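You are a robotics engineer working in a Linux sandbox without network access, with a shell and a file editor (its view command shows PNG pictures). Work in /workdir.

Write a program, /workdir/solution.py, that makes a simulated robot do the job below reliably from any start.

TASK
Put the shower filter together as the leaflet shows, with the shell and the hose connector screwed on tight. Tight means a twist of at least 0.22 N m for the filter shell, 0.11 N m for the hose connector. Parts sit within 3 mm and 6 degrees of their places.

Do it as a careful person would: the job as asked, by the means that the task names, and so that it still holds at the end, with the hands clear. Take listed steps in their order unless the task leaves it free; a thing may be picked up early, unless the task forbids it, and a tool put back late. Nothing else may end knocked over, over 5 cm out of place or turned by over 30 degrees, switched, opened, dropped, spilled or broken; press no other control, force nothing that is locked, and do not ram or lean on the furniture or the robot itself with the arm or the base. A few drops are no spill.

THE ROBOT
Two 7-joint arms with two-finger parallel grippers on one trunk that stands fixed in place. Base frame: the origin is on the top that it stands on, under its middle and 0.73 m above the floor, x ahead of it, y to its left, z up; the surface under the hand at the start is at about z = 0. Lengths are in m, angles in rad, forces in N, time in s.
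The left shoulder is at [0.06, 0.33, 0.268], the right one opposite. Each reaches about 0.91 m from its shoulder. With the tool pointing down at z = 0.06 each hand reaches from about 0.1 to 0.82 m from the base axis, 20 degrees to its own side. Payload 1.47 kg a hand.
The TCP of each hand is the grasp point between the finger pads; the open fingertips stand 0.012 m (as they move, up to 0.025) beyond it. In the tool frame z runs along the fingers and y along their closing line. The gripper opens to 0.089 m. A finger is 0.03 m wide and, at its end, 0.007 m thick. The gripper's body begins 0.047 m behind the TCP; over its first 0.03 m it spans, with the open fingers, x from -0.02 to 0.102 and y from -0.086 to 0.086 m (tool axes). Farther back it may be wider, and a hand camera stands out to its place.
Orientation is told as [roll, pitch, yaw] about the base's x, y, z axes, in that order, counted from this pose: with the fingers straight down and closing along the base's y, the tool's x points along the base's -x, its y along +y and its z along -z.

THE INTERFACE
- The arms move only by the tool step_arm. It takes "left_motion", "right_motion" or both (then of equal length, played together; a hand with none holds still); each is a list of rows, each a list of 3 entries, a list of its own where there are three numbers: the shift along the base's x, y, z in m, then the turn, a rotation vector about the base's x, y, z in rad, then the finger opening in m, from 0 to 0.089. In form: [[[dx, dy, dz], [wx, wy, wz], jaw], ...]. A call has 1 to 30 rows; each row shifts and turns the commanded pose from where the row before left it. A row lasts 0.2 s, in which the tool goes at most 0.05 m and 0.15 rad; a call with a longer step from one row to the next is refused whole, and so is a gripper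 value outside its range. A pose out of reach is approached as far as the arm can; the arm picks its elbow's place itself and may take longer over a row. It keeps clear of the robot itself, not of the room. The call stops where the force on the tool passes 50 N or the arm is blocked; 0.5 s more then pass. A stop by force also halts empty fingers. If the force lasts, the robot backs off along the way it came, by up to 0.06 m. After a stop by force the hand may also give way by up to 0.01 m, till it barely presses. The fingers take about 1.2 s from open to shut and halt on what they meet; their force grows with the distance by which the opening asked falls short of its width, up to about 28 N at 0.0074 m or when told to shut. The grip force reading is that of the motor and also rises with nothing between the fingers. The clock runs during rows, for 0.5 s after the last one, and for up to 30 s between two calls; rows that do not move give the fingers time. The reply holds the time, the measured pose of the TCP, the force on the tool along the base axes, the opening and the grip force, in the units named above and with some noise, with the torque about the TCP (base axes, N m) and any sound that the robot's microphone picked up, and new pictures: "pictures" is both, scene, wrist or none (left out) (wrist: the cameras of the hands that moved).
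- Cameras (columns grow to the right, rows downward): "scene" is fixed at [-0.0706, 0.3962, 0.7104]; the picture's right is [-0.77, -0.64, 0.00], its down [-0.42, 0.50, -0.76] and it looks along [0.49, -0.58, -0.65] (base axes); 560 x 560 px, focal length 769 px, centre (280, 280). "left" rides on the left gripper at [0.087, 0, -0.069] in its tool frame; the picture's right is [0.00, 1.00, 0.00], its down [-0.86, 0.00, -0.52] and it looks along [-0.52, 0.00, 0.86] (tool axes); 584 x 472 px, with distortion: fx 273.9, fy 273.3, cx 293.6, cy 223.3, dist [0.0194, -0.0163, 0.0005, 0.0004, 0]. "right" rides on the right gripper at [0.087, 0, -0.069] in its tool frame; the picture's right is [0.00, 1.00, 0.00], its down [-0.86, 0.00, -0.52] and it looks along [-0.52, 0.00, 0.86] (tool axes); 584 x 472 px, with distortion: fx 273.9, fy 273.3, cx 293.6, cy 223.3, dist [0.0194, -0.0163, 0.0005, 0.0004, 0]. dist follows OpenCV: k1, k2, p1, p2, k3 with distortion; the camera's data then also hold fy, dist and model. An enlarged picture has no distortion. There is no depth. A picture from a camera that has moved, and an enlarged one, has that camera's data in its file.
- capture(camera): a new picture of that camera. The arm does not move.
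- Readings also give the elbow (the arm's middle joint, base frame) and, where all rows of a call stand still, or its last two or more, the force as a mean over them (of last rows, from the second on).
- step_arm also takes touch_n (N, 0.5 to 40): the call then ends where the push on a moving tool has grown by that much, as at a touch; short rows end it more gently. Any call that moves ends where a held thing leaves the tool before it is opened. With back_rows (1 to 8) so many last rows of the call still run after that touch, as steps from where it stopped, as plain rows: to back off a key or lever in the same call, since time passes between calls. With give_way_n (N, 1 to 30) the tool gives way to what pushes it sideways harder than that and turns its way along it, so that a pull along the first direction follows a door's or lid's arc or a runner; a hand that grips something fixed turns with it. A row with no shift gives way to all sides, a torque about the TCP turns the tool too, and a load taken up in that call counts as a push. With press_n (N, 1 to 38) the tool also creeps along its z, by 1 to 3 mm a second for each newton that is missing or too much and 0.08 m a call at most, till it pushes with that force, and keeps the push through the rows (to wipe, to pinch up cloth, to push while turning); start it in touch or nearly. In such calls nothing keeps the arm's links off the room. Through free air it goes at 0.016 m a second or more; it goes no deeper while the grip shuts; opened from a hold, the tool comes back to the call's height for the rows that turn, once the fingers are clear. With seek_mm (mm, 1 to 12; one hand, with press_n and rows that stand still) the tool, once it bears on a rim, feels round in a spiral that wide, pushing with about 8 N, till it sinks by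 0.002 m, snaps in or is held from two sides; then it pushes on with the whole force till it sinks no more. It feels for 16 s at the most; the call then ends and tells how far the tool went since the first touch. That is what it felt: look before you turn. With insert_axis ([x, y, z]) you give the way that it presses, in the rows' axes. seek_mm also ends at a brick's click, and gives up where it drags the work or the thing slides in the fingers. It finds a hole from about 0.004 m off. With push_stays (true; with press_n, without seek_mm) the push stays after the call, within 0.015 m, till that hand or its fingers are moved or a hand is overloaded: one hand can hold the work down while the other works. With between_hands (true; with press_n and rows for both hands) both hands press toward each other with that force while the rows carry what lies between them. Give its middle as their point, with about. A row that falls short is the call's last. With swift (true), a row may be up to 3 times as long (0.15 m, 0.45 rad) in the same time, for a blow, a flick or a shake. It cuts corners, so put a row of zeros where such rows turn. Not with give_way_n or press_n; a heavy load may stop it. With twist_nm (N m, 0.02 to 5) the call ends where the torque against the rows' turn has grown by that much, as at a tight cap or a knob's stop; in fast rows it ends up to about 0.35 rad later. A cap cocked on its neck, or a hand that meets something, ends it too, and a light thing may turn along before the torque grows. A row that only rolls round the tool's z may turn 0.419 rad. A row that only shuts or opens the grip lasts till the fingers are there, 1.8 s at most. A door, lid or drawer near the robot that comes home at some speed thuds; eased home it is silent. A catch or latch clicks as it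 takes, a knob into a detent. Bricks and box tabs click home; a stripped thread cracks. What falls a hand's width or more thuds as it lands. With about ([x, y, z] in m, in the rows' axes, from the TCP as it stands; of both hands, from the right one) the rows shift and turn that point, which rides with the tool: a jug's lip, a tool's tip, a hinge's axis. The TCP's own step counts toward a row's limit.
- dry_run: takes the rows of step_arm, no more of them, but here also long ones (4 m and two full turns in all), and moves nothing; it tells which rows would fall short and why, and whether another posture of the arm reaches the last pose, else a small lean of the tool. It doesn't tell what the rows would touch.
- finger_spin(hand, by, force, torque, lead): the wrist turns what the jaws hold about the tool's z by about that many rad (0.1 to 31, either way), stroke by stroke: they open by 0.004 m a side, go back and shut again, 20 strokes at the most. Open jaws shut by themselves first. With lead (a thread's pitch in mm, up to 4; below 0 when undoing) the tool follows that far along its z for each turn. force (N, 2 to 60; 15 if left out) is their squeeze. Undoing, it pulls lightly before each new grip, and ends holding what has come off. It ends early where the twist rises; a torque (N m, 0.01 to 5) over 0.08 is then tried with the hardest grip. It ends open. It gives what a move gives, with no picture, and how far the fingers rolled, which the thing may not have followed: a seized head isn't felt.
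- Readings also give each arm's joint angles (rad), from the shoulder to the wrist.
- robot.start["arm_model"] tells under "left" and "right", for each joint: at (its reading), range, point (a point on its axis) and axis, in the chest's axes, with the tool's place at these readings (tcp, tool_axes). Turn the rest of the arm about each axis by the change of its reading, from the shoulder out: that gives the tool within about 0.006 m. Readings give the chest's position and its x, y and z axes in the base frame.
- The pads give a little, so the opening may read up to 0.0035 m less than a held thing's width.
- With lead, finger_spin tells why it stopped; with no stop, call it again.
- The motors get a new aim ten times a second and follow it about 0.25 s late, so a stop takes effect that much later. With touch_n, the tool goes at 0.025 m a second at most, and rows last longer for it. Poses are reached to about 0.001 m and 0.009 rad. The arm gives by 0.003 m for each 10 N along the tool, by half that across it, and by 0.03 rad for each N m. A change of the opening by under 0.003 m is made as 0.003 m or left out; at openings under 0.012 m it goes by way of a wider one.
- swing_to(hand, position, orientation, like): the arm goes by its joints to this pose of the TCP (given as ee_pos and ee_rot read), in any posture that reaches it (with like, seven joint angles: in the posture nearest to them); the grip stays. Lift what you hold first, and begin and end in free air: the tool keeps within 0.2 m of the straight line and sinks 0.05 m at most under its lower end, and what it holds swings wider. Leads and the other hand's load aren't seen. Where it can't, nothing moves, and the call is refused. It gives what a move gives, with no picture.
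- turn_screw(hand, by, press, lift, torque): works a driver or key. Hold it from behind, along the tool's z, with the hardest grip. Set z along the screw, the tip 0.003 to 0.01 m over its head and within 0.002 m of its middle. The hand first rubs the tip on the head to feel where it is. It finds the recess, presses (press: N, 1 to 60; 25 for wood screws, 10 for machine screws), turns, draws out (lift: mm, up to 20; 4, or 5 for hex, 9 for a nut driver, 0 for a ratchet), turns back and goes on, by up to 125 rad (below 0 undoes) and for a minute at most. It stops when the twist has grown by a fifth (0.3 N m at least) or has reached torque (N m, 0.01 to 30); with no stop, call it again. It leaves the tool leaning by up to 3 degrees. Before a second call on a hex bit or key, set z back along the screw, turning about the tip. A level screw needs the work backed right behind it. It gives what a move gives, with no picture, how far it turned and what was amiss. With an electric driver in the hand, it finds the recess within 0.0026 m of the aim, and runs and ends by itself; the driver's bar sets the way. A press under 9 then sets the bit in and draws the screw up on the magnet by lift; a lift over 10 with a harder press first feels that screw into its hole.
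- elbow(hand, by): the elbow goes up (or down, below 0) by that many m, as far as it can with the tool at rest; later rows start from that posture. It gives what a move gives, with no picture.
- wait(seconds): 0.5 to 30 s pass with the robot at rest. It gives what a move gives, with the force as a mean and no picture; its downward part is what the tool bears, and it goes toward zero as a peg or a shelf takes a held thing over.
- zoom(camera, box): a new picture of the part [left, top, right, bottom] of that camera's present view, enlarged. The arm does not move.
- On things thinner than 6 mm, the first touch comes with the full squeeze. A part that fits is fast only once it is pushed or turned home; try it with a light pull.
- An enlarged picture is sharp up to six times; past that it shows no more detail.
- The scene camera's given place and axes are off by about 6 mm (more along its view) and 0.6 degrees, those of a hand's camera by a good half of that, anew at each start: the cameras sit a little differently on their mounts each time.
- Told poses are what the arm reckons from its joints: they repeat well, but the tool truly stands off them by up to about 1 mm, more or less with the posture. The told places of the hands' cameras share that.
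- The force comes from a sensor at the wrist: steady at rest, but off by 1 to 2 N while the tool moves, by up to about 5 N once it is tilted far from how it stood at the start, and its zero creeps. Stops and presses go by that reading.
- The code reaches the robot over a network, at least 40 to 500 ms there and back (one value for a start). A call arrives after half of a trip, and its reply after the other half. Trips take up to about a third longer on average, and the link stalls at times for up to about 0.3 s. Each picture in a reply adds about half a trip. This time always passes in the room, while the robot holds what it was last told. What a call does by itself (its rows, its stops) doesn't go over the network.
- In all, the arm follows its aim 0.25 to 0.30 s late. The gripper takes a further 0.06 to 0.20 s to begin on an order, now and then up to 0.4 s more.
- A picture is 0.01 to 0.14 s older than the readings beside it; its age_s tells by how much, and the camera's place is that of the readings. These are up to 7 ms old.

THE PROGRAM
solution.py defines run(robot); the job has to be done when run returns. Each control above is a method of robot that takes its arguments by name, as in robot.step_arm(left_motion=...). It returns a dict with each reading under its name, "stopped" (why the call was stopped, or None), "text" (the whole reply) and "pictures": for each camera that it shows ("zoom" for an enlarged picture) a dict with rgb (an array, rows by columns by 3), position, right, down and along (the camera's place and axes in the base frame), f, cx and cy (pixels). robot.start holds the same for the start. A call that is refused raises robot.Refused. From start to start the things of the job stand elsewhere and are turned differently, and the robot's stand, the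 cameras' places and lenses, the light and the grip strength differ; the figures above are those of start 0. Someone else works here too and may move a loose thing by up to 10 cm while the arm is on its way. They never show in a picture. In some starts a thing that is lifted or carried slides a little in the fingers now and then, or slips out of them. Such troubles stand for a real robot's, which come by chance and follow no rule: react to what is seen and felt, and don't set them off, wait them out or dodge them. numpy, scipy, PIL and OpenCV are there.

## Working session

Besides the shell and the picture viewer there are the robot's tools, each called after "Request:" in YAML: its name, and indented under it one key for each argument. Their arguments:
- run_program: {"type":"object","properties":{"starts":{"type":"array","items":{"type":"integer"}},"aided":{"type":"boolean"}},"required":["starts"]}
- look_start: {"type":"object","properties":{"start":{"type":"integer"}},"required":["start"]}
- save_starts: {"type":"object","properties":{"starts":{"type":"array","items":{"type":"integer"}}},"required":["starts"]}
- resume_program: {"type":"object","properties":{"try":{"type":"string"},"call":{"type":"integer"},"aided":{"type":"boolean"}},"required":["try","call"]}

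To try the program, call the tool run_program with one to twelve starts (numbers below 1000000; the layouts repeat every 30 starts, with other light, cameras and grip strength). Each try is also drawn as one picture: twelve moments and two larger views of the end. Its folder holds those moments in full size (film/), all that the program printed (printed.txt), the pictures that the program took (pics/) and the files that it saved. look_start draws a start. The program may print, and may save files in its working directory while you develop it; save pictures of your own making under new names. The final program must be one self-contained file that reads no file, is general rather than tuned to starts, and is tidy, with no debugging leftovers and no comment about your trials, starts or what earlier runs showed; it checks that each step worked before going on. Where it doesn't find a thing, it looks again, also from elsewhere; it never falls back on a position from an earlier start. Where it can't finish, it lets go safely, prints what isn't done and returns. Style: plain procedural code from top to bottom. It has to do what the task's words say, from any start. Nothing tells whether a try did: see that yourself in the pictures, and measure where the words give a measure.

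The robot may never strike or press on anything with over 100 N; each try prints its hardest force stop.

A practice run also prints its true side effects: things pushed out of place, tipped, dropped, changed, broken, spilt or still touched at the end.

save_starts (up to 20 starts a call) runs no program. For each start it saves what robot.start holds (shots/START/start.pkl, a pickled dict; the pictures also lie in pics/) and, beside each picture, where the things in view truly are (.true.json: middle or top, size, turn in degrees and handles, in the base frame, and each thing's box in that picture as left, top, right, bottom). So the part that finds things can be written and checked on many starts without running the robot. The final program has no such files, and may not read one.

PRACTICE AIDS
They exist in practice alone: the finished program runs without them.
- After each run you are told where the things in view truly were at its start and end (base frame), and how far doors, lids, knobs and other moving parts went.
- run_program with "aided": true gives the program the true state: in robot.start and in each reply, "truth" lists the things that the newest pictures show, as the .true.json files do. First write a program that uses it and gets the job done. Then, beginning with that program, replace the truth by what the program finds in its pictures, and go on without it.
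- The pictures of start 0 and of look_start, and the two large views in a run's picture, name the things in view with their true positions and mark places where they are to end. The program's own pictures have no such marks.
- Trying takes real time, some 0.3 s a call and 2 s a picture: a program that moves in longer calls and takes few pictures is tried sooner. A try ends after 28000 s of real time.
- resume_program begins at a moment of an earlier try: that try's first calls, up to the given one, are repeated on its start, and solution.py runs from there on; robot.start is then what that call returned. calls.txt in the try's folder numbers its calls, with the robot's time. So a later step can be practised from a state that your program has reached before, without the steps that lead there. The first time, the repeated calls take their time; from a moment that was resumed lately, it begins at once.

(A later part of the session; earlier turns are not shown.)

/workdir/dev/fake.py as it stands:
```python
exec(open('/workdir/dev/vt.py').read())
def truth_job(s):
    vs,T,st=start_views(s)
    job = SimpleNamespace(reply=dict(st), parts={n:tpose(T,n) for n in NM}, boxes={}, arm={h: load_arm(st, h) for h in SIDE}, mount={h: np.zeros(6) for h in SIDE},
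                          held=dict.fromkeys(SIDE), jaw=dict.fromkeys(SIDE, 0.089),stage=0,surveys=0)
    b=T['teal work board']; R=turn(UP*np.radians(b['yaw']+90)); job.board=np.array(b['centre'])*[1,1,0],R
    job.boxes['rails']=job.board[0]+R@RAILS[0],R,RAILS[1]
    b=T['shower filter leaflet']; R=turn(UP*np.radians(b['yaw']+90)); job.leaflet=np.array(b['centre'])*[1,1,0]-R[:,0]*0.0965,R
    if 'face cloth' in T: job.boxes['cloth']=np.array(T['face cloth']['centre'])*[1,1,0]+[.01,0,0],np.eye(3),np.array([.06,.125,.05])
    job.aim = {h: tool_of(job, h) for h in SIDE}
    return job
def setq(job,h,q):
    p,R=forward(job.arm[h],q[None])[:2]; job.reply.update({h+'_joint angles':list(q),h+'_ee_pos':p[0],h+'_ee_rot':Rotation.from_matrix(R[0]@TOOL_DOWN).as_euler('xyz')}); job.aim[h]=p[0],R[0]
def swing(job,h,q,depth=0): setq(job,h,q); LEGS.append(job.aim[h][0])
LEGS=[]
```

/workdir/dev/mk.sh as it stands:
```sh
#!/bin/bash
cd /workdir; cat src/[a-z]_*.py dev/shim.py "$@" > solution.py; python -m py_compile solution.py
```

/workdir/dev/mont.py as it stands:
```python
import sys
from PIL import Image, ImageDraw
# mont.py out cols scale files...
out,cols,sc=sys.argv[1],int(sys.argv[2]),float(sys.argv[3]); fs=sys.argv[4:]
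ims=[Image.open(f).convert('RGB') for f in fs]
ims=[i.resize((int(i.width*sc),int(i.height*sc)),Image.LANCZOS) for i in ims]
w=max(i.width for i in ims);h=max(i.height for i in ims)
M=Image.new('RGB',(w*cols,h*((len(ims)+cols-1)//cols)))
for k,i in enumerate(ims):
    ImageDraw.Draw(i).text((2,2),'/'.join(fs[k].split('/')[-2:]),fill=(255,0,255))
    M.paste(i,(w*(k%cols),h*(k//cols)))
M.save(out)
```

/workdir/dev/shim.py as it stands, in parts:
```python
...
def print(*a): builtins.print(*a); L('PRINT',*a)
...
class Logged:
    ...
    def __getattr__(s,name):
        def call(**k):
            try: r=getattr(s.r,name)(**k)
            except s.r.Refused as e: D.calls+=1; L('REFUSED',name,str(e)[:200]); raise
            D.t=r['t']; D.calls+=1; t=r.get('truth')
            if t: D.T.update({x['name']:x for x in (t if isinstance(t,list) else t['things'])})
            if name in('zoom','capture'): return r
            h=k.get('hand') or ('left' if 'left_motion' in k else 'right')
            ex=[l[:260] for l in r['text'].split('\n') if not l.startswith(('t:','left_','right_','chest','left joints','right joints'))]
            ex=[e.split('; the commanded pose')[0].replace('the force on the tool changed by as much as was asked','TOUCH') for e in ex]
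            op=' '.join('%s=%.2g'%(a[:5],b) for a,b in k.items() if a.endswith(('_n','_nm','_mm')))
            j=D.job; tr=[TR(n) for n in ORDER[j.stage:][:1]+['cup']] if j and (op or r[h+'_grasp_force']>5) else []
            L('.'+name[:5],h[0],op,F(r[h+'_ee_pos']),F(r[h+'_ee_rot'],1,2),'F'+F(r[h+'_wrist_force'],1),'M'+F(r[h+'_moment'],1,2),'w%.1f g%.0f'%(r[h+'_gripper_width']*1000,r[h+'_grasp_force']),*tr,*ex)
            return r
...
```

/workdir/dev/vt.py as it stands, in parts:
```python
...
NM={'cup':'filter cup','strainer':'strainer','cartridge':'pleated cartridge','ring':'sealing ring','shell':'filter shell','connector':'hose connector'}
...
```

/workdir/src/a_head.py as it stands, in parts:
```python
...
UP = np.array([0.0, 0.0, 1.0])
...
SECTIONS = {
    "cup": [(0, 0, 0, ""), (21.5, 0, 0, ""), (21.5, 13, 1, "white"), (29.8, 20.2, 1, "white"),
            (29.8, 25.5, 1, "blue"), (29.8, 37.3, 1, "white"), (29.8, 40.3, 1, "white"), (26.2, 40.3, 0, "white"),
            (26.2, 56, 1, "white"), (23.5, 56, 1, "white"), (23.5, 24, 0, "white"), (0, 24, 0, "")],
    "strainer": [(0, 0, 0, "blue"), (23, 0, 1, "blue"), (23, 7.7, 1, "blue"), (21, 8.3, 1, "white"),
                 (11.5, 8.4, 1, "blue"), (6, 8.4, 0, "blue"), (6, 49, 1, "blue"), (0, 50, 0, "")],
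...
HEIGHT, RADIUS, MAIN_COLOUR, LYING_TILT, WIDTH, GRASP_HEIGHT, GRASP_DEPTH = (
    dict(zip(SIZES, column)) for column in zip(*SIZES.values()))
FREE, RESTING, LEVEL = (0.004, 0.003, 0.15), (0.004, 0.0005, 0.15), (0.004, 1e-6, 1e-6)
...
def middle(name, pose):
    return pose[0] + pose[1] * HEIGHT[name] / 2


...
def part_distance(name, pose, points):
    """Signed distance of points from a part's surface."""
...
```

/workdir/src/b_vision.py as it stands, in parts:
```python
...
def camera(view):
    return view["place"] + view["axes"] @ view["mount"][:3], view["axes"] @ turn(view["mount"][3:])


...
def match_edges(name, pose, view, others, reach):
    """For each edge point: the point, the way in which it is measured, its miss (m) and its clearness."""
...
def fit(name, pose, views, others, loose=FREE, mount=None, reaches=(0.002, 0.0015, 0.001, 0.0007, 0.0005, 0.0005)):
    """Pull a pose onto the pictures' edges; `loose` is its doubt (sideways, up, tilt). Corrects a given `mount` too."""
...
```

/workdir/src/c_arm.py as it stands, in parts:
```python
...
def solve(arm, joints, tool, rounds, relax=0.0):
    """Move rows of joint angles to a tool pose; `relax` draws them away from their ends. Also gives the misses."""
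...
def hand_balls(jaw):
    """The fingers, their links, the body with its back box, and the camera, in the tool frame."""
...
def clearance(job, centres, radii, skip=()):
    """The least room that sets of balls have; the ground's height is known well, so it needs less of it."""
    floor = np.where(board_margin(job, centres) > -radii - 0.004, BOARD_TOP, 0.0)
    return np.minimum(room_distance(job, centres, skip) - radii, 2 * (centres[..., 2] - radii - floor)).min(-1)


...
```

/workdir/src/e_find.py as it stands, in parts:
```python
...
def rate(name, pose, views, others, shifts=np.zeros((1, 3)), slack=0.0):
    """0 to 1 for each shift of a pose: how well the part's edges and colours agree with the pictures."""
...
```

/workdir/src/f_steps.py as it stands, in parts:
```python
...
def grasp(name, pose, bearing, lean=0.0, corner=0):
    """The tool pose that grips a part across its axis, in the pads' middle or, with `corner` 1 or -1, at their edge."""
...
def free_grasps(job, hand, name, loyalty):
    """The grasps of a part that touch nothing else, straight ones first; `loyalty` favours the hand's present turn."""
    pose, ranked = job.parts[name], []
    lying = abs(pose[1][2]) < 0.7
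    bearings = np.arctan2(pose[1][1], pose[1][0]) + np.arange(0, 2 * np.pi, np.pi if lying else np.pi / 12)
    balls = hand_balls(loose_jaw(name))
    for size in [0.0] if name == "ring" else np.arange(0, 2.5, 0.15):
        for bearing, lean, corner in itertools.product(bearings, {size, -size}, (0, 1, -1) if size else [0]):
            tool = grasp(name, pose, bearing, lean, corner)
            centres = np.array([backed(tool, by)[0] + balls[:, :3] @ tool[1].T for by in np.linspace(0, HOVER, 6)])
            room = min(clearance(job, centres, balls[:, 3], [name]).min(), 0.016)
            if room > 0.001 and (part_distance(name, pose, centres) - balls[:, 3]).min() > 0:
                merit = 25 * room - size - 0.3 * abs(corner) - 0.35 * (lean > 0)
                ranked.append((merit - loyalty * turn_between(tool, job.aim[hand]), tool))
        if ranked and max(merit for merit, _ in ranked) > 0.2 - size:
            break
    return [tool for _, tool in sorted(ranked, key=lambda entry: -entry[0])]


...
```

```bash
cd /workdir && sed -i "s/D.t=r\['t'\]; D.calls/D.t=r.get('t',D.t); D.calls/" dev/shim.py && python - <<'E'
p='src/f_steps.py'; s=open(p).read()
s=s.replace("merit = 25 * room - size - 0.3 * abs(corner) - 0.35 * (lean > 0)","merit = 25 * room - size - 0.3 * abs(corner) - 0.35 * (lean > 0) + 0.3 * (lean == 0)")
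open(p,'w').write(s)
E
dev/mk.sh
```

```text
(no output)
```

Request:
run_program:
  starts: [1,9]
  aided: true

```text
start 1: the program ran to its end; ended at 370 s after 186 calls; force stops 0; side effects: none; picture: runs/018_start1/film.png
truly, at the start (base frame, m): filter cup middle [0.286, -0.003, 0.038], turned 12.0 degrees; strainer middle [0.137, 0.036, 0.035], turned -12.0 degrees; pleated cartridge middle [0.322, 0.176, 0.039], turned -94.0 degrees; sealing ring middle [0.203, -0.106, 0.02], turned -94.0 degrees; filter shell middle [0.362, -0.111, 0.045], turned 50.0 degrees; hose connector middle [0.357, 0.102, 0.028], turned 127.0 degrees; shower filter leaflet middle [0.551, 0.086, 0.133], turned -91.0 degrees; teal work board middle [0.267, 0.015, 0.009], turned -94.0 degrees; face cloth middle [0.412, 0.543, 0.018], its own corners [[0.47, 0.545, 0.003], [0.446, 0.441, 0.018], [0.392, 0.421, 0.029], [0.469, 0.659, 0.003]], 29% lying open
truly, at the end (base frame, m): filter cup middle [0.287, -0.002, 0.038], turned 12.0 degrees; pleated cartridge middle [0.287, -0.003, 0.071], turned -94.0 degrees; sealing ring middle [0.203, -0.106, 0.02], turned -94.0 degrees; filter shell middle [0.362, -0.111, 0.045], turned 50.0 degrees; hose connector middle [0.357, 0.102, 0.028], turned 127.0 degrees; face cloth middle [0.412, 0.543, 0.018], its own corners [[0.47, 0.545, 0.003], [0.446, 0.441, 0.018], [0.392, 0.421, 0.029], [0.469, 0.659, 0.003]], 29% lying open
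Trying again: the right hand finds no free way to its work.
Trying again: the cup with cartridge is not to be seen.
Trying again: the cup with cartridge is not to be seen.
Not fitted: ring, shell, connector

start 9: the program ran to its end; ended at 250 s after 139 calls; force stops 0; side effects: none; picture: runs/018_start9/film.png
truly, at the start (base frame, m): filter cup middle [0.239, -0.026, 0.038], turned -53.0 degrees; strainer middle [0.166, 0.149, 0.035], turned 130.0 degrees; pleated cartridge middle [0.385, 0.083, 0.039], turned 104.0 degrees; sealing ring middle [0.207, -0.13, 0.02], turned -87.0 degrees; filter shell middle [0.31, -0.135, 0.045], turned 100.0 degrees; hose connector middle [0.382, -0.015, 0.028], turned 51.0 degrees; shower filter leaflet middle [0.544, 0.013, 0.133], turned -91.0 degrees; teal work board middle [0.255, -0.002, 0.009], turned -87.0 degrees
truly, at the end (base frame, m): filter cup middle [0.239, -0.026, 0.038], turned -52.0 degrees; pleated cartridge middle [0.239, -0.026, 0.071], turned 105.0 degrees; sealing ring middle [0.207, -0.13, 0.02], turned -87.0 degrees; filter shell middle [0.31, -0.135, 0.045], turned 100.0 degrees; hose connector middle [0.382, -0.015, 0.028], turned 51.0 degrees; face cloth middle [0.412, 0.543, 0.018], its own corners [[0.469, 0.545, 0.003], [0.446, 0.442, 0.018], [0.392, 0.421, 0.029], [0.469, 0.66, 0.003]], 29% lying open
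Trying again: the fingers did not close on the strainer.
Trying again: the right hand finds no free way to its work.
Trying again: the right hand finds no free way to its work.
Not fitted: ring, shell, connector
```

```bash
cd /workdir; grep -v "\.swing\| travel$" runs/018_start1/log.txt | cut -c1-230 | head -150
```

```text
   0   0 let_go
   1   1  .step_ r  [426.1 -180.8 286.5] [0.00 0.00 0.00] F[-0.1 0.0 0.0] M[0.00 -0.02 0.01] w88.8 g0
   2   2  .step_ r  [426.1 -180.8 286.5] [0.00 0.00 0.00] F[0.1 0.0 0.0] M[-0.01 0.01 0.00] w88.8 g0
   3   3  .step_ l  [460.6 218.4 277.8] [0.00 0.00 -0.00] F[0.0 0.0 0.0] M[0.01 0.01 0.00] w88.8 g0
   4   4  .step_ l  [460.6 218.4 277.8] [0.00 0.00 -0.00] F[-0.1 0.0 -0.1] M[0.01 -0.01 0.00] w88.8 g0
   4   4 survey
   4   4  travel right
   5   8  travel left
   7  13  .step_ r  [410.2 -199.8 420.4] [-0.00 0.00 3.14] F[-0.1 -0.1 -0.1] M[0.02 -0.01 0.01] w88.8 g0
  10  15  .step_ l  [410.0 200.1 420.6] [-0.00 -0.00 3.14] F[0.1 0.0 0.1] M[0.00 0.03 0.00] w88.8 g0
  12  15  find_parts
  12  15  find_parts ->  cpu 15.1
  12  15  FOUND shell [364.0 -113.5 10.3] tilt 0.5 err[2.3 -2.5 -0.2] t0
  12  15  FOUND cup [282.2 4.2 16.6] tilt 18.0 err[0.7 -0.1 5.3] t0
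  12  15  FOUND cartridge [302.0 172.7 17.7] tilt 20.0 err[-10.1 -2.2 6.0] t0
  12  15  FOUND strainer [137.6 36.2 10.4] tilt 1.1 err[1.1 0.3 0.4] t0
  12  15  FOUND ring [204.5 -108.3 17.6] tilt 1.7 err[1.4 -2.3 0.6] t0
  12  15  FOUND connector [356.5 101.9 10.2] tilt 0.9 err[-0.4 -0.4 -0.3] t0
  12  15 calibrate right
  12  15  travel left
  13  34  travel right
  15  37  SEE ring 0.80 1 [201.6 -109.7 17.0] tilt 0.0 err[-1.4 -3.7 -0.0] t0
  15  37  travel right
  17  40  SEE ring 0.77 1 [204.7 -110.2 17.0] tilt 0.0 err[1.7 -4.2 -0.0] t0
  17  40  travel right
  19  42  SEE ring 0.80 1 [207.3 -107.2 17.0] tilt 0.0 err[4.3 -1.2 -0.0] t0
  19  42  travel right
  21  45  SEE ring 0.81 1 [206.0 -103.6 17.0] tilt 0.0 err[3.0 2.4 -0.0] t0
  21  45  travel right
  23  48  SEE ring 0.78 1 [201.8 -102.9 17.0] tilt 0.0 err[-1.2 3.1 -0.0] t0
  23  48  travel right
  25  50  SEE ring 0.80 1 [200.6 -103.0 17.0] tilt 0.0 err[-2.4 3.0 -0.0] t0
  25  50 MOUNT [-3.8 3.4 1.4 3.4 3.4 2.7]
  25  50 add_part strainer
  25  50  take strainer
  26  52   .step_ r  [194.8 -146.9 157.2] [0.00 0.00 -0.24] F[-0.2 -0.1 0.1] M[0.01 -0.03 0.00] w26.0 g0
  26  52   free_grasps right strainer 0.03
  26  52   travel right
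  27  54   examine right strainer
  28  54    SEE strainer 0.70 1 [136.5 36.1 10.0] tilt 0.0 err[-0.5 0.1 -0.0] t0
  28  54   free_grasps right strainer 0.1
  28  54   travel right
  30  59   .step_ r touch=4 [136.6 36.4 69.2] [-0.00 0.00 -0.27] F[-0.1 -0.2 0.1] M[0.03 -0.02 0.00] w26.0 g0 stra[137 36 35] y-12 t0 cup[286 -3 38] y12 t0
  31  61   .step_ r  [136.6 36.4 69.2] [-0.00 0.00 -0.27] F[-0.2 -0.3 0.3] M[0.04 -0.03 0.00] w12.0 g26 stra[137 36 35] y-12 t0 cup[286 -3 38] y12 t0
  32  63   .step_ r  [136.5 35.7 119.1] [-0.00 0.00 -0.27] F[-0.3 -0.3 -0.3] M[0.04 -0.05 0.00] w12.0 g26 stra[136 36 85] y-12 t0 cup[286 -3 38] y12 t0
  32  63   check_hold right
  33  63    HELD strainer 0.49 [137.0 35.4 59.1] tilt 1.2 err[0.5 -0.6 -0.9] t0 d[-0.6 0.1 0.8] was [136.4 35.5 59.9] tilt 0.1 err[0.4 -0.6 -0.1] t0
  33  63  put_on right strainer
  33  63   travel right
  37  70   check_hold right
  38  70    HELD strainer 0.54 [331.5 -9.3 92.1] tilt 1.3 err[-0.1 -0.4 -0.9] t0 d[-1.2 -0.1 0.3] was [330.4 -8.9 92.4] tilt 0.0 err[-0.6 0.1 -0.6] t0
  38  70   examine right cup
  39  70    SEE cup 0.43 1 [285.3 0.8 13.1] tilt 6.5 err[0.1 0.8 2.9] t0
  39  70    SEE cup 0.72 1 [286.3 -3.0 10.0] tilt 0.0 err[0.3 -0.0 -0.0] t0
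  40  74   .step_ r  [286.3 -3.1 146.0] [-0.00 0.00 -0.27] F[-0.2 -0.1 0.1] M[0.00 -0.04 0.01] w12.0 g26 stra[286 -3 112] y-12 t0 cup[286 -3 38] y12 t0
  41  80   .step_ r touch=2.5 [287.1 -2.6 93.0] [-0.00 0.00 -0.27] F[0.0 0.0 0.5] M[0.02 -0.02 0.00] w12.0 g26 stra[287 -3 59] y-12 t0 cup[286 -3 38] y12 t0 stopped in row 27 (right hand): TOUCH
  42  81   .step_ r  [287.1 -2.6 93.0] [-0.00 0.00 -0.27] F[-0.1 0.0 0.0] M[-0.01 -0.03 0.00] w25.6 g0
  43  83   .step_ r  [286.5 -2.8 133.0] [-0.00 0.00 -0.27] F[-0.1 -0.3 0.3] M[0.05 -0.02 0.00] w25.6 g0
  43  83  press_home strainer
  43  83   travel right
  44  84   examine right cup
  45  84    SEE cup 0.59 1 [286.3 -2.9 10.0] tilt 0.0 err[0.3 0.1 -0.0] t0
  45  84   examine right strainer
  46  84    SEE strainer 0.54 1 [287.6 -3.1 32.7] tilt 0.7 err[0.5 0.1 -1.3] t0
  47  87    .step_ r  [270.8 -60.9 153.8] [0.00 0.00 -0.27] F[-0.4 -0.2 0.1] M[0.02 -0.06 0.00] w25.6 g0
  49  89    .step_ r  [286.1 -2.8 134.3] [-0.00 0.00 -0.27] F[-0.1 -0.2 0.1] M[0.02 -0.03 0.00] w25.6 g0
  49  89    SEE strainer 0.59 2 [287.1 -2.9 33.6] tilt 0.3 err[0.0 0.2 -0.4] t0
  49  89   press_on strainer 2.88 0 12
  50  91    .step_ r  [286.2 -3.0 134.5] [-0.00 0.00 -0.27] F[-0.1 -0.2 0.2] M[0.02 -0.03 0.00] w0.0 g21 stra[287 -3 59] y-12 t0 cup[286 -3 38] y12 t0
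  51  92    .step_ r  [286.2 -3.0 134.5] [-0.00 0.00 -0.27] F[-0.1 -0.2 0.1] M[0.02 -0.03 0.00] w0.0 g21 stra[287 -3 59] y-12 t0 cup[286 -3 38] y12 t0
  52  94    .step_ r touch=3 [286.1 -3.2 113.7] [-0.00 0.00 -0.27] F[-0.3 -0.2 0.3] M[0.02 -0.05 0.00] w0.0 g21 stra[287 -3 59] y-12 t0 cup[286 -3 38] y12 t0
  53  96    .step_ r touch=2.5 [287.0 -2.3 108.4] [-0.00 0.00 -0.27] F[-0.3 -0.4 0.6] M[0.03 -0.03 0.00] w0.0 g20 stra[287 -2 59] y-12 t0 cup[286 -3 38] y12 t0 stopped in row 8 (right hand): TOUCH
  54  99    .step_ r press=12 [287.4 -1.8 108.2] [0.01 0.00 -0.27] F[-2.1 -2.4 11.8] M[-0.06 0.01 0.00] w0.0 g20 stra[288 -2 59] y-12 t0 cup[287 -2 38] y12 t0
  54  99   press_on -> -0.0005999975978418226 cpu 0.0
  55 100  .step_ r  [286.9 -3.2 131.6] [-0.00 0.00 -0.27] F[-0.2 -0.3 0.1] M[0.04 -0.04 -0.01] w0.0 g22 stra[287 -2 59] y-12 t0 cup[287 -2 38] y12 t0
  55 100 add_part cartridge
  55 100  take cartridge
  55 100   travel right
  57 105   calibrate left
  57 105    travel left
  59 109    SEE cup with strainer 0.66 1 [287.6 -2.5 10.0] tilt 0.0 err[0.6 -0.5 -0.0] t0
  59 109    travel left
  61 112    SEE cup with strainer 0.69 1 [287.3 -4.0 10.0] tilt 0.0 err[0.3 -2.0 -0.0] t0
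  61 112    travel left
  63 115    SEE cup with strainer 0.62 1 [285.5 -2.9 10.0] tilt 0.0 err[-1.5 -0.9 -0.0] t0
  63 115    travel left
  65 117    SEE cup with strainer 0.54 1 [285.4 -3.0 10.0] tilt 0.0 err[-1.6 -1.0 -0.0] t0
  65 117    travel left
  67 120    SEE cup with strainer 0.64 1 [285.5 -0.8 10.0] tilt 0.0 err[-1.5 1.2 -0.0] t0
  67 120    travel left
  69 122    SEE cup with strainer 0.63 1 [285.8 -1.6 10.0] tilt 0.0 err[-1.2 0.4 -0.0] t0
  69 122   MOUNT [-1.1 0.4 -3.4 -2.8 -0.9 2.3]
  70 125   .step_ l  [295.4 -41.5 150.3] [0.00 0.00 0.24] F[0.0 0.2 -0.2] M[-0.02 0.01 0.00] w58.8 g0
  70 125   free_grasps left cartridge 0.03
  70 125   travel left
  71 127   examine left cartridge
  72 127    SEE cartridge 0.31 1 [309.5 177.6 12.8] tilt 13.4 err[-5.8 0.7 2.0] t0
  73 129    .step_ l  [323.6 234.1 159.7] [0.09 0.34 0.37] F[0.1 0.2 0.0] M[-0.03 0.01 0.01] w58.8 g0
  75 131    .step_ l  [344.4 176.9 134.1] [0.09 0.34 0.37] F[-0.2 0.3 0.2] M[-0.05 -0.05 0.02] w58.8 g0
  75 131    SEE cartridge 0.61 2 [322.2 176.4 10.0] tilt 0.0 err[0.2 0.4 -0.0] t0
  76 131   SEE connector 0.41 1 [356.3 101.7 10.0] tilt 0.0 err[-0.7 -0.3 -0.5] t0
  76 131   free_grasps left cartridge 0.1
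  76 131   travel left
  78 137   .step_ l touch=4 [322.1 176.3 64.3] [0.00 0.00 0.27] F[-0.3 0.2 0.2] M[-0.03 -0.04 0.00] w58.8 g0 cart[322 176 39] y-94 t0 cup[287 -2 38] y12 t0
  79 139   .step_ l  [322.0 176.4 64.3] [0.00 0.00 0.26] F[-0.2 0.1 0.1] M[0.01 0.00 0.01] w43.2 g26 cart[322 177 39] y-94 t0 cup[287 -2 38] y12 t0
  80 141   .step_ l  [321.7 176.7 114.0] [0.00 -0.00 0.27] F[-0.2 0.1 -0.9] M[-0.02 -0.03 0.00] w43.2 g26 cart[322 177 89] y-94 t0 cup[287 -2 38] y12 t0
  80 141   check_hold left
  81 141    HELD cartridge 0.47 [323.1 177.1 59.0] tilt 0.4 err[0.9 0.1 -1.0] t0 d[-1.2 0.1 0.7] was [322.0 176.7 59.7] tilt 0.1 err[-0.1 -0.3 -0.3] t0
  81 141  put_on left cartridge
  81 141   travel left
  82 144   check_hold left
  83 144    HELD cartridge 0.49 [336.6 12.3 102.9] tilt 0.4 err[1.4 0.2 -1.1] t0 d[-1.6 0.2 1.1] was [335.1 11.6 104.0] tilt 0.1 err[0.0 -0.4 0.0] t0
  83 144   examine left cup with strainer
  84 144    SEE cup with strainer 0.66 1 [286.3 -2.2 10.0] tilt 0.0 err[-0.7 -0.2 0.0] t0
  85 148   .step_ l  [285.7 -2.5 159.1] [0.00 -0.00 0.27] F[-0.1 0.0 -0.8] M[-0.01 0.00 0.01] w43.2 g25 cart[286 -2 134] y-94 t0 cup[287 -2 38] y12 t0
  86 153   .step_ l touch=2.5 [285.5 -2.3 117.3] [0.00 -0.00 0.27] F[-0.1 0.1 0.4] M[0.02 -0.01 0.00] w43.2 g25 cart[286 -2 92] y-94 t0 cup[287 -2 38] y12 t0 stopped in row 22 (left hand): TOUCH
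  87 159   .step_ l press=10 seek_=3 [286.7 -4.0 96.3] [0.00 0.00 0.26] F[-0.4 0.3 0.8] M[-0.01 -0.06 0.01] w43.2 g26 cart[287 -4 71] y-94 t0 cup[287 -2 38] y12 t0 the left tool went since the first touch: [0.0008, -0.0009, -0.020
  88 161   .step_ l  [286.7 -4.0 96.2] [0.00 0.00 0.26] F[-0.2 0.1 0.1] M[-0.01 -0.04 0.01] w58.4 g0
  89 162   .step_ l  [286.8 -3.8 146.2] [0.00 0.00 0.26] F[-0.2 0.3 -0.2] M[-0.04 -0.02 0.01] w58.4 g0
  89 162  travel left
  91 167  press_home cartridge
  91 167   travel right
  93 171   examine right cup with strainer
  94 171    SEE cup with strainer 0.41 1 [287.0 -3.0 10.0] tilt 0.0 err[0.0 -1.0 -0.0] t0
  95 174    .step_ r  [252.3 -51.6 169.0] [0.00 0.00 2.54] F[-0.2 -0.1 0.0] M[0.02 -0.04 0.00] w0.0 g22 cart[287 -4 71] y-94 t0 cup[287 -2 38] y12 t0
  97 176    .step_ r  [286.8 -2.1 148.8] [0.00 0.00 2.54] F[-0.3 -0.1 0.0] M[0.01 -0.06 0.00] w0.0 g21 cart[287 -4 71] y-94 t0 cup[287 -2 38] y12 t0
  97 176    SEE cup with strainer 0.61 2 [286.9 -2.9 10.0] tilt 0.0 err[-0.1 -0.9 -0.0] t0
  97 176   examine right cartridge
  98 176    SEE cartridge 0.54 1 [284.3 -1.2 40.1] tilt 2.7 err[-1.7 1.9 -1.9] t0
  99 180    .step_ r  [252.4 -51.6 169.1] [0.00 0.00 2.54] F[-0.1 -0.3 0.3] M[0.06 -0.03 0.00] w0.0 g21 cart[287 -4 71] y-94 t0 cup[287 -2 38] y12 t0
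 101 182    .step_ r  [286.8 -2.1 149.1] [0.00 0.00 2.54] F[-0.3 -0.2 0.2] M[0.03 -0.06 0.01] w0.0 g21 cart[287 -4 71] y-94 t0 cup[287 -2 38] y12 t0
 101 182    SEE cartridge 0.54 2 [285.9 -2.8 39.4] tilt 0.5 err[-0.9 1.2 -2.6] t0
 101 182   press_on cartridge -0.6 0.02 12
 102 184    .step_ r  [286.6 -2.3 149.1] [0.00 0.00 2.54] F[-0.2 -0.2 0.2] M[0.03 -0.04 0.01] w20.0 g0
 103 185    .step_ r  [287.6 -2.8 148.9] [0.00 0.00 2.54] F[-0.3 0.0 0.2] M[0.00 -0.05 0.01] w20.0 g0
 104 187    .step_ r touch=3 [287.5 -3.0 126.9] [0.00 0.00 2.54] F[-0.3 -0.1 0.2] M[0.01 -0.05 0.01] w20.0 g0 cart[287 -4 71] y-94 t0 cup[287 -2 38] y12 t0
 105 188    .step_ r touch=2.5 [287.5 -2.7 125.1] [0.00 0.00 2.54] F[-0.2 -0.2 0.7] M[0.02 -0.02 0.01] w20.0 g0 cart[287 -4 71] y-94 t0 cup[287 -2 38] y12 t0 stopped in row 5 (right hand): TOUCH
 106 191    .step_ r press=12 [288.1 -1.6 124.6] [0.00 0.00 2.54] F[-2.3 -2.7 12.3] M[-0.20 0.13 0.00] w20.8 g2 cart[287 -3 70] y-94 t0 cup[287 -2 38] y12 t0
 106 191   press_on -> -0.000399999075660018 cpu 0.0
 107 192  .step_ r  [287.2 -3.1 149.5] [0.00 0.00 2.54] F[-0.3 -0.4 0.1] M[0.04 -0.04 0.00] w20.0 g0
 107 192 add_part ring
 107 192  take ring
 108 193   .step_ r  [287.3 -2.9 149.3] [0.00 0.00 2.54] F[-0.3 0.1 0.1] M[-0.02 -0.05 0.00] w20.0 g0
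 108 193   free_grasps right ring 0.03
 108 193 PRINT Trying again: the right hand finds no free way to its work.
 108 193 let_go
 109 194  .step_ l  [330.5 520.2 330.4] [0.00 0.00 -2.54] F[-0.2 -0.1 -0.2] M[0.00 -0.03 0.00] w58.4 g0
 110 195  .step_ l  [330.5 520.2 330.4] [0.00 0.00 -2.54] F[-0.3 -0.2 -0.2] M[0.02 -0.04 0.00] w58.4 g0
 111 196  .step_ r  [287.3 -2.9 149.4] [0.00 0.00 2.54] F[-0.3 0.1 0.1] M[-0.02 -0.05 0.00] w20.0 g0
 112 197  .step_ r  [287.3 -2.9 149.4] [0.00 0.00 2.54] F[-0.3 0.0 0.0] M[0.00 -0.05 0.00] w20.0 g0
```

```bash
cd /workdir && grep -v "\.swing\| travel " runs/018_start9/log.txt | cut -c1-200 | grep -B8 -A3 "did not close"; grep "FOUND" runs/018_start9/log.txt | tail -12; ls runs/018_start1/*survey*.jpg | head -20; python dev/mont.py /tmp/a.png 2 1 $(ls runs/018_start1/*survey*.jpg | sed -n 5,8p)
cat >> dev/vt.py <<'E'
def loadv(f):
    d=pickle.load(open(f,'rb')); d['log']=np.log(cv2.imdecode(d['png'],1)[...,::-1].astype(np.float32)+20); return d
def loadjob(f):
    job=SimpleNamespace(**pickle.load(open(f,'rb'))); return job
E
cat > /tmp/t.py <<'E'
exec(open('dev/fake.py').read())
job=loadjob('runs/018_start1/job_107_take.pkl'); print(job.parts['ring'],len(free_grasps(job,'right','ring',0.03)))
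t=grasp('ring',job.parts['ring'],0); b=hand_balls(0.02); c=t[0]+b[:,:3]@t[1].T
print(t[0]*1000,clearance(job,c,b[:,3],['ring']),(part_distance('ring',job.parts['ring'],c)-b[:,3]).min())
E
python /tmp/t.py
```

```text
  25  47  take strainer
  26  50   .step_ r  [300.2 -176.1 150.2] [0.00 0.00 -0.24] F[0.1 0.2 0.2] M[-0.03 0.02 0.00] w26.0 g0
  26  50   free_grasps right strainer 0.03
  27  52   examine right strainer
  28  52    SEE strainer 0.70 1 [166.3 148.6 10.0] tilt 0.0 err[0.3 -0.4 -0.0] t0
  28  52   free_grasps right strainer 0.1
  30  58   .step_ r touch=4 [166.4 148.1 69.1] [0.00 0.00 -0.26] F[0.0 0.0 0.2] M[0.00 0.00 0.00] w26.0 g0 stra[190 57 35] y130 t0 cup[239 -26 38] y-53 t0
  31  59   .step_ r  [166.5 148.2 69.2] [0.00 0.00 -0.26] F[0.1 0.0 0.1] M[-0.01 0.02 0.00] w0.0 g22 stra[190 57 35] y130 t0 cup[239 -26 38] y-53 t0
  31  59 PRINT Trying again: the fingers did not close on the strainer.
  31  59 let_go
  32  61  .step_ l  [329.8 520.3 329.9] [-0.00 0.00 -2.54] F[0.0 -0.1 0.3] M[0.00 -0.01 -0.01] w88.8 g0
  33  62  .step_ l  [329.9 520.2 329.9] [-0.00 0.00 -2.54] F[0.0 -0.1 0.4] M[0.02 -0.01 -0.01] w88.8 g0
  43  74  FOUND strainer [195.9 56.1 10.4] tilt 0.9 err[5.6 -1.2 0.3] t0
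  43  74  FOUND connector [380.8 -18.0 10.9] tilt 3.3 err[-0.8 -2.1 0.3] t0
 116 193  FOUND shell [310.2 -135.5 10.9] tilt 1.7 err[0.9 -1.3 0.4] t0
 116 193  FOUND ring [207.5 -131.7 17.2] tilt 1.0 err[0.4 -1.7 0.2] t0
 116 193  FOUND connector [381.4 -16.7 10.6] tilt 2.2 err[-0.2 -1.3 0.1] t0
 124 215  FOUND shell [310.2 -135.5 10.9] tilt 1.7 err[0.9 -1.3 0.4] t0
 124 215  FOUND ring [207.5 -131.7 17.2] tilt 1.0 err[0.4 -1.7 0.2] t0
 124 215  FOUND connector [381.4 -16.7 10.6] tilt 2.2 err[-0.2 -1.3 0.1] t0
 132 230  FOUND shell [310.2 -135.5 10.9] tilt 1.7 err[0.9 -1.3 0.4] t0
 132 230  FOUND ring [207.5 -131.7 17.2] tilt 1.0 err[0.4 -1.7 0.2] t0
 132 230  FOUND connector [381.4 -16.7 10.6] tilt 2.2 err[-0.2 -1.3 0.1] t0
 132 230  FOUND cup with cartridge [239.3 -27.3 10.4] tilt 1.0 err[0.1 -1.8 0.4] t0
runs/018_start1/v0012_1_survey.jpg
runs/018_start1/v0012_2_survey.jpg
runs/018_start1/v0012_3_survey.jpg
runs/018_start1/v0012_4_survey.jpg
runs/018_start1/v0120_39_survey.jpg
runs/018_start1/v0120_40_survey.jpg
runs/018_start1/v0120_41_survey.jpg
runs/018_start1/v0120_42_survey.jpg
runs/018_start1/v0128_43_survey.jpg
runs/018_start1/v0128_44_survey.jpg
runs/018_start1/v0128_45_survey.jpg
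runs/018_start1/v0128_46_survey.jpg
runs/018_start1/v0136_47_survey.jpg
runs/018_start1/v0136_48_survey.jpg
runs/018_start1/v0136_49_survey.jpg
runs/018_start1/v0136_50_survey.jpg
runs/018_start1/v0144_51_survey.jpg
runs/018_start1/v0144_52_survey.jpg
runs/018_start1/v0144_53_survey.jpg
runs/018_start1/v0144_54_survey.jpg
(array([ 0.2 , -0.11,  0.02]), array([-0.,  0.,  1.])) 0
[ 203.19 -106.55   42.37] 0.0003749999353464743 0.004750000000000001
```

View /tmp/a.png

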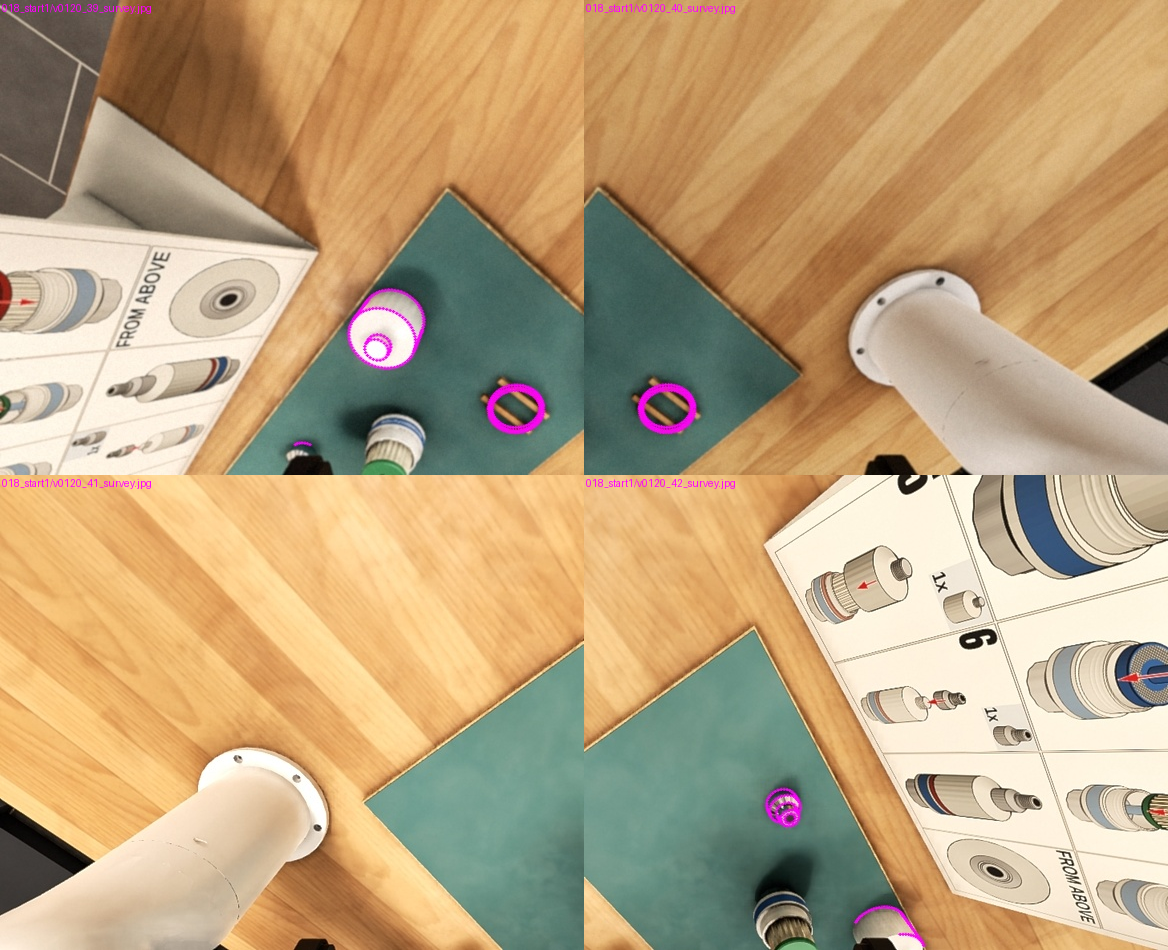

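```bash
cd /workdir && cat > dev/dims.py <<'E'
exec(open('dev/vt.py').read())
# per-corner residuals (dr,dz) of a part's section, from views where it stands with known height
name=sys.argv[1]; rows=[]; nv=0
S=np.array([c[:2] for c in SECTIONS[name]],float)/1000
for f in sorted(sum([glob.glob(d+'/v*_'+name+'.pkl') for d in sys.argv[2:]],[])):
    v=loadv(f)
    if name not in v['bodies'] or not v['mount'].any(): continue
    t=v['truth'][NM[name]]
    if t['tilt']>1: continue
    oth={k:p for k,p in v['others'].items()}
    p=np.array(t['centre'])-UP*HEIGHT[name]/2,UP
    if abs(p[0][2]-0.01)<0.001: p[0][2]=0.01
    p=fit(name,p,[v],oth,LEVEL); q=fit(name,p,[v],oth,(0.01,0.01,1e-6))
    print(f[-32:],'dist %.0f'%(np.linalg.norm(camera(v)[0]-middle(name,p))*1000),(middle(name,p)-t['centre'])*1000,(q[0]-p[0])*1000,'%.2f'%rate(name,p,[v],oth)[0])
    pts,way,miss,clear=match_edges(name,p,v,oth,0.0007); o=pts-p[0]; r=np.hypot(o[:,0],o[:,1]); k=cdist(np.c_[r,o[:,2]],S); idx=np.where(k.min(1)<1e-5,k.argmin(1),-1-k.argmin(1))
    rows.append(np.c_[idx,(way[:,:2]*o[:,:2]).sum(1)/r,way[:,2],miss*1000,clear])
rows=np.vstack(rows)
for i in np.unique(rows[:,0]).astype(int):
    R=rows[rows[:,0]==i]; w=R[:,4].copy()
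    for _ in range(5):
        x=np.linalg.solve(R[:,1:3].T@(R[:,1:3]*w[:,None])+np.eye(2)*0.3,R[:,1:3].T@(w*R[:,3])); e=R[:,3]-R[:,1:3]@x; w=R[:,4]/(1+(e/0.3)**2)
    print('corner' if i>=0 else 'silh',SECTIONS[name][i if i>=0 else -1-i],len(R),'clear %.2f'%R[:,4].mean(),'d',x,'rms %.2f'%np.sqrt((w*e*e).sum()/w.sum()))
E
python dev/dims.py cartridge runs/018*; python dev/dims.py strainer runs/018*;  python dev/dims.py cup runs/018*
```

```text
18_start1/v0072_26_cartridge.pkl dist 196 [ 0.22  0.6  -0.  ] [ 0.22  0.15 -2.26] 0.53
18_start1/v0075_27_cartridge.pkl dist 196 [ 0.22  0.6  -0.  ] [ 0.22  0.15 -2.26] 0.53
18_start1/v0075_28_cartridge.pkl dist 225 [ 0.15  0.22 -0.  ] [ 0.47 -0.36 -2.57] 0.64
art1/v0081_30_held_cartridge.pkl dist 131 [ 0.1  -0.21 -0.  ] [ 0.92  0.3  -1.25] 0.38
art1/v0083_31_held_cartridge.pkl dist 132 [ 0.41 -0.18 -0.  ] [ 0.81  0.29 -1.06] 0.42
18_start1/v0098_36_cartridge.pkl dist 168 [ 0.07  0.16 -0.  ] [-1.2   1.03 -3.35] 0.49
18_start1/v0101_37_cartridge.pkl dist 168 [ 0.07  0.16 -0.  ] [-1.2   1.03 -3.35] 0.49
18_start1/v0101_38_cartridge.pkl dist 194 [-0.01 -0.38 -0.  ] [-0.77  2.21 -3.76] 0.41
18_start9/v0078_25_cartridge.pkl dist 184 [-0.23  0.78 -0.  ] [-0.56  0.78 -2.35] 0.52
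art9/v0084_27_held_cartridge.pkl dist 124 [-0.25  1.06 -0.  ] [-0.43  0.66 -0.92] 0.43
art9/v0086_28_held_cartridge.pkl dist 124 [-0.61  1.04 -0.  ] [-0.3   0.4  -0.62] 0.53
18_start9/v0094_31_cartridge.pkl dist 167 [ 0.2  -0.04 -0.  ] [-0.67  0.99 -2.18] 0.56
18_start9/v0097_32_cartridge.pkl dist 167 [ 0.2  -0.04 -0.  ] [-0.67  0.99 -2.18] 0.56
18_start9/v0097_33_cartridge.pkl dist 196 [-0.12 -0.41 -0.  ] [-1.07  0.43 -1.73] 0.68
silh (22.5, 57.5, 1, 'green') 26 clear 0.72 d [-0.12 -0.  ] rms 0.11
silh (22.5, 52.2, 1, 'green') 294 clear 0.78 d [-0.35 -0.  ] rms 0.22
silh (22.5, 6, 1, 'cream') 323 clear 0.88 d [-0.36  0.  ] rms 0.20
silh (22.5, 0, 1, 'green') 30 clear 0.88 d [-0.21  0.  ] rms 0.13
corner (6.6, 0, 1, 'green') 8 clear 0.56 d [-0.96 -0.21] rms 0.25
corner (22.5, 0, 1, 'green') 262 clear 0.78 d [-0.22  0.16] rms 0.22
corner (22.5, 6, 1, 'cream') 266 clear 0.78 d [-0.13 -0.55] rms 0.23
corner (22.5, 52.2, 1, 'green') 458 clear 0.88 d [-0.11  0.12] rms 0.14
corner (22.5, 57.5, 1, 'green') 901 clear 0.74 d [-0.09 -0.49] rms 0.17
corner (6.6, 57.5, 1, '') 302 clear 0.85 d [-0.01 -0.49] rms 0.12
018_start1/v0028_11_strainer.pkl dist 192 [-0.53  0.06 -0.  ] [ 0.46 -0.13 -1.37] 0.69
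tart1/v0033_12_held_strainer.pkl dist 133 [ 0.26 -0.48 -0.  ] [ 0.7  -0.16 -1.47] 0.44
tart1/v0038_13_held_strainer.pkl dist 133 [-0.3  -0.23 -0.  ] [ 0.78 -0.13 -1.67] 0.51
018_start1/v0046_17_strainer.pkl dist 167 [-0.14  0.13 -0.  ] [ 0.8  -0.18 -1.28] 0.56
018_start1/v0049_18_strainer.pkl dist 167 [-0.14  0.13 -0.  ] [ 0.8  -0.18 -1.28] 0.56
018_start1/v0049_19_strainer.pkl dist 195 [-0.23  0.11 -0.  ] [ 0.44  0.18 -0.65] 0.61
018_start9/v0028_11_strainer.pkl dist 188 [ 0.32 -0.43 -0.  ] [ 0.38 -0.05 -1.05] 0.70
018_start9/v0047_16_strainer.pkl dist 192 [-0.54 -0.18 -0.  ] [-0.43  0.51 -1.65] 0.71
tart9/v0053_18_held_strainer.pkl dist 131 [-0.12  0.13 -0.  ] [-0.37  0.61 -1.18] 0.57
tart9/v0058_19_held_strainer.pkl dist 131 [-1.    1.28 -0.  ] [-0.24  0.27 -0.59] 0.54
018_start9/v0066_22_strainer.pkl dist 164 [ 0.27  0.32 -0.  ] [-0.41  0.67 -1.2 ] 0.54
018_start9/v0069_23_strainer.pkl dist 164 [ 0.27  0.32 -0.  ] [-0.41  0.67 -1.2 ] 0.54
018_start9/v0069_24_strainer.pkl dist 190 [ 0.13  0.2  -0.  ] [ 0.02  0.22 -0.32] 0.52
silh (6, 49, 1, 'blue') 219 clear 0.83 d [-0.01 -0.  ] rms 0.20
silh (6, 8.4, 0, 'blue') 252 clear 0.85 d [-0.2  0. ] rms 0.12
silh (23, 7.7, 1, 'blue') 28 clear 0.86 d [-0.17  0.  ] rms 0.18
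silh (23, 0, 1, 'blue') 28 clear 0.83 d [-0.11  0.  ] rms 0.17
corner (23, 0, 1, 'blue') 255 clear 0.76 d [-0.17  0.56] rms 0.15
corner (23, 7.7, 1, 'blue') 606 clear 0.81 d [-0.12 -0.36] rms 0.16
corner (21, 8.3, 1, 'white') 568 clear 0.79 d [-0.01 -0.13] rms 0.11
corner (11.5, 8.4, 1, 'blue') 384 clear 0.72 d [-0.01 -0.04] rms 0.22
corner (6, 49, 1, 'blue') 240 clear 0.69 d [ 0.05 -0.19] rms 0.17
runs/018_start1/v0039_14_cup.pkl dist 188 [ 0.35 -0.01 -0.  ] [ 0.08 -0.03 -0.78] 0.70
runs/018_start1/v0039_15_cup.pkl dist 188 [ 0.35 -0.01 -0.  ] [ 0.08 -0.03 -0.78] 0.70
runs/018_start1/v0045_16_cup.pkl dist 185 [ 0.32  0.05 -0.  ] [ 0.35 -0.08 -0.93] 0.59
runs/018_start9/v0048_17_cup.pkl dist 168 [-0.34 -0.35  0.  ] [ 0.03 -0.03  0.23] 0.72
runs/018_start9/v0059_20_cup.pkl dist 178 [-0.52 -0.35 -0.  ] [-0.    0.   -0.04] 0.78
runs/018_start9/v0065_21_cup.pkl dist 183 [-0.43 -0.46 -0.  ] [-0.14  0.21 -0.61] 0.58
silh (26.2, 56, 1, 'white') 42 clear 0.65 d [-0.12 -0.  ] rms 0.08
silh (26.2, 40.3, 0, 'white') 48 clear 0.61 d [-0.15  0.  ] rms 0.13
silh (29.8, 40.3, 1, 'white') 10 clear 0.98 d [-0.11 -0.  ] rms 0.06
silh (29.8, 37.3, 1, 'white') 42 clear 0.98 d [-0.07 -0.  ] rms 0.08
silh (29.8, 25.5, 1, 'blue') 50 clear 0.96 d [-0.06  0.  ] rms 0.12
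silh (29.8, 20.2, 1, 'white') 18 clear 0.92 d [-0.05 -0.  ] rms 0.18
corner (29.8, 20.2, 1, 'white') 169 clear 0.95 d [-0.15 -0.06] rms 0.18
corner (29.8, 25.5, 1, 'blue') 169 clear 0.96 d [-0.14  0.29] rms 0.18
corner (29.8, 37.3, 1, 'white') 240 clear 0.97 d [0.06 0.21] rms 0.10
corner (29.8, 40.3, 1, 'white') 374 clear 0.96 d [ 0.1  -1.39] rms 0.16
corner (26.2, 56, 1, 'white') 498 clear 0.76 d [ 0.05 -0.26] rms 0.13
corner (23.5, 56, 1, 'white') 460 clear 0.71 d [-0.14 -0.43] rms 0.13
```

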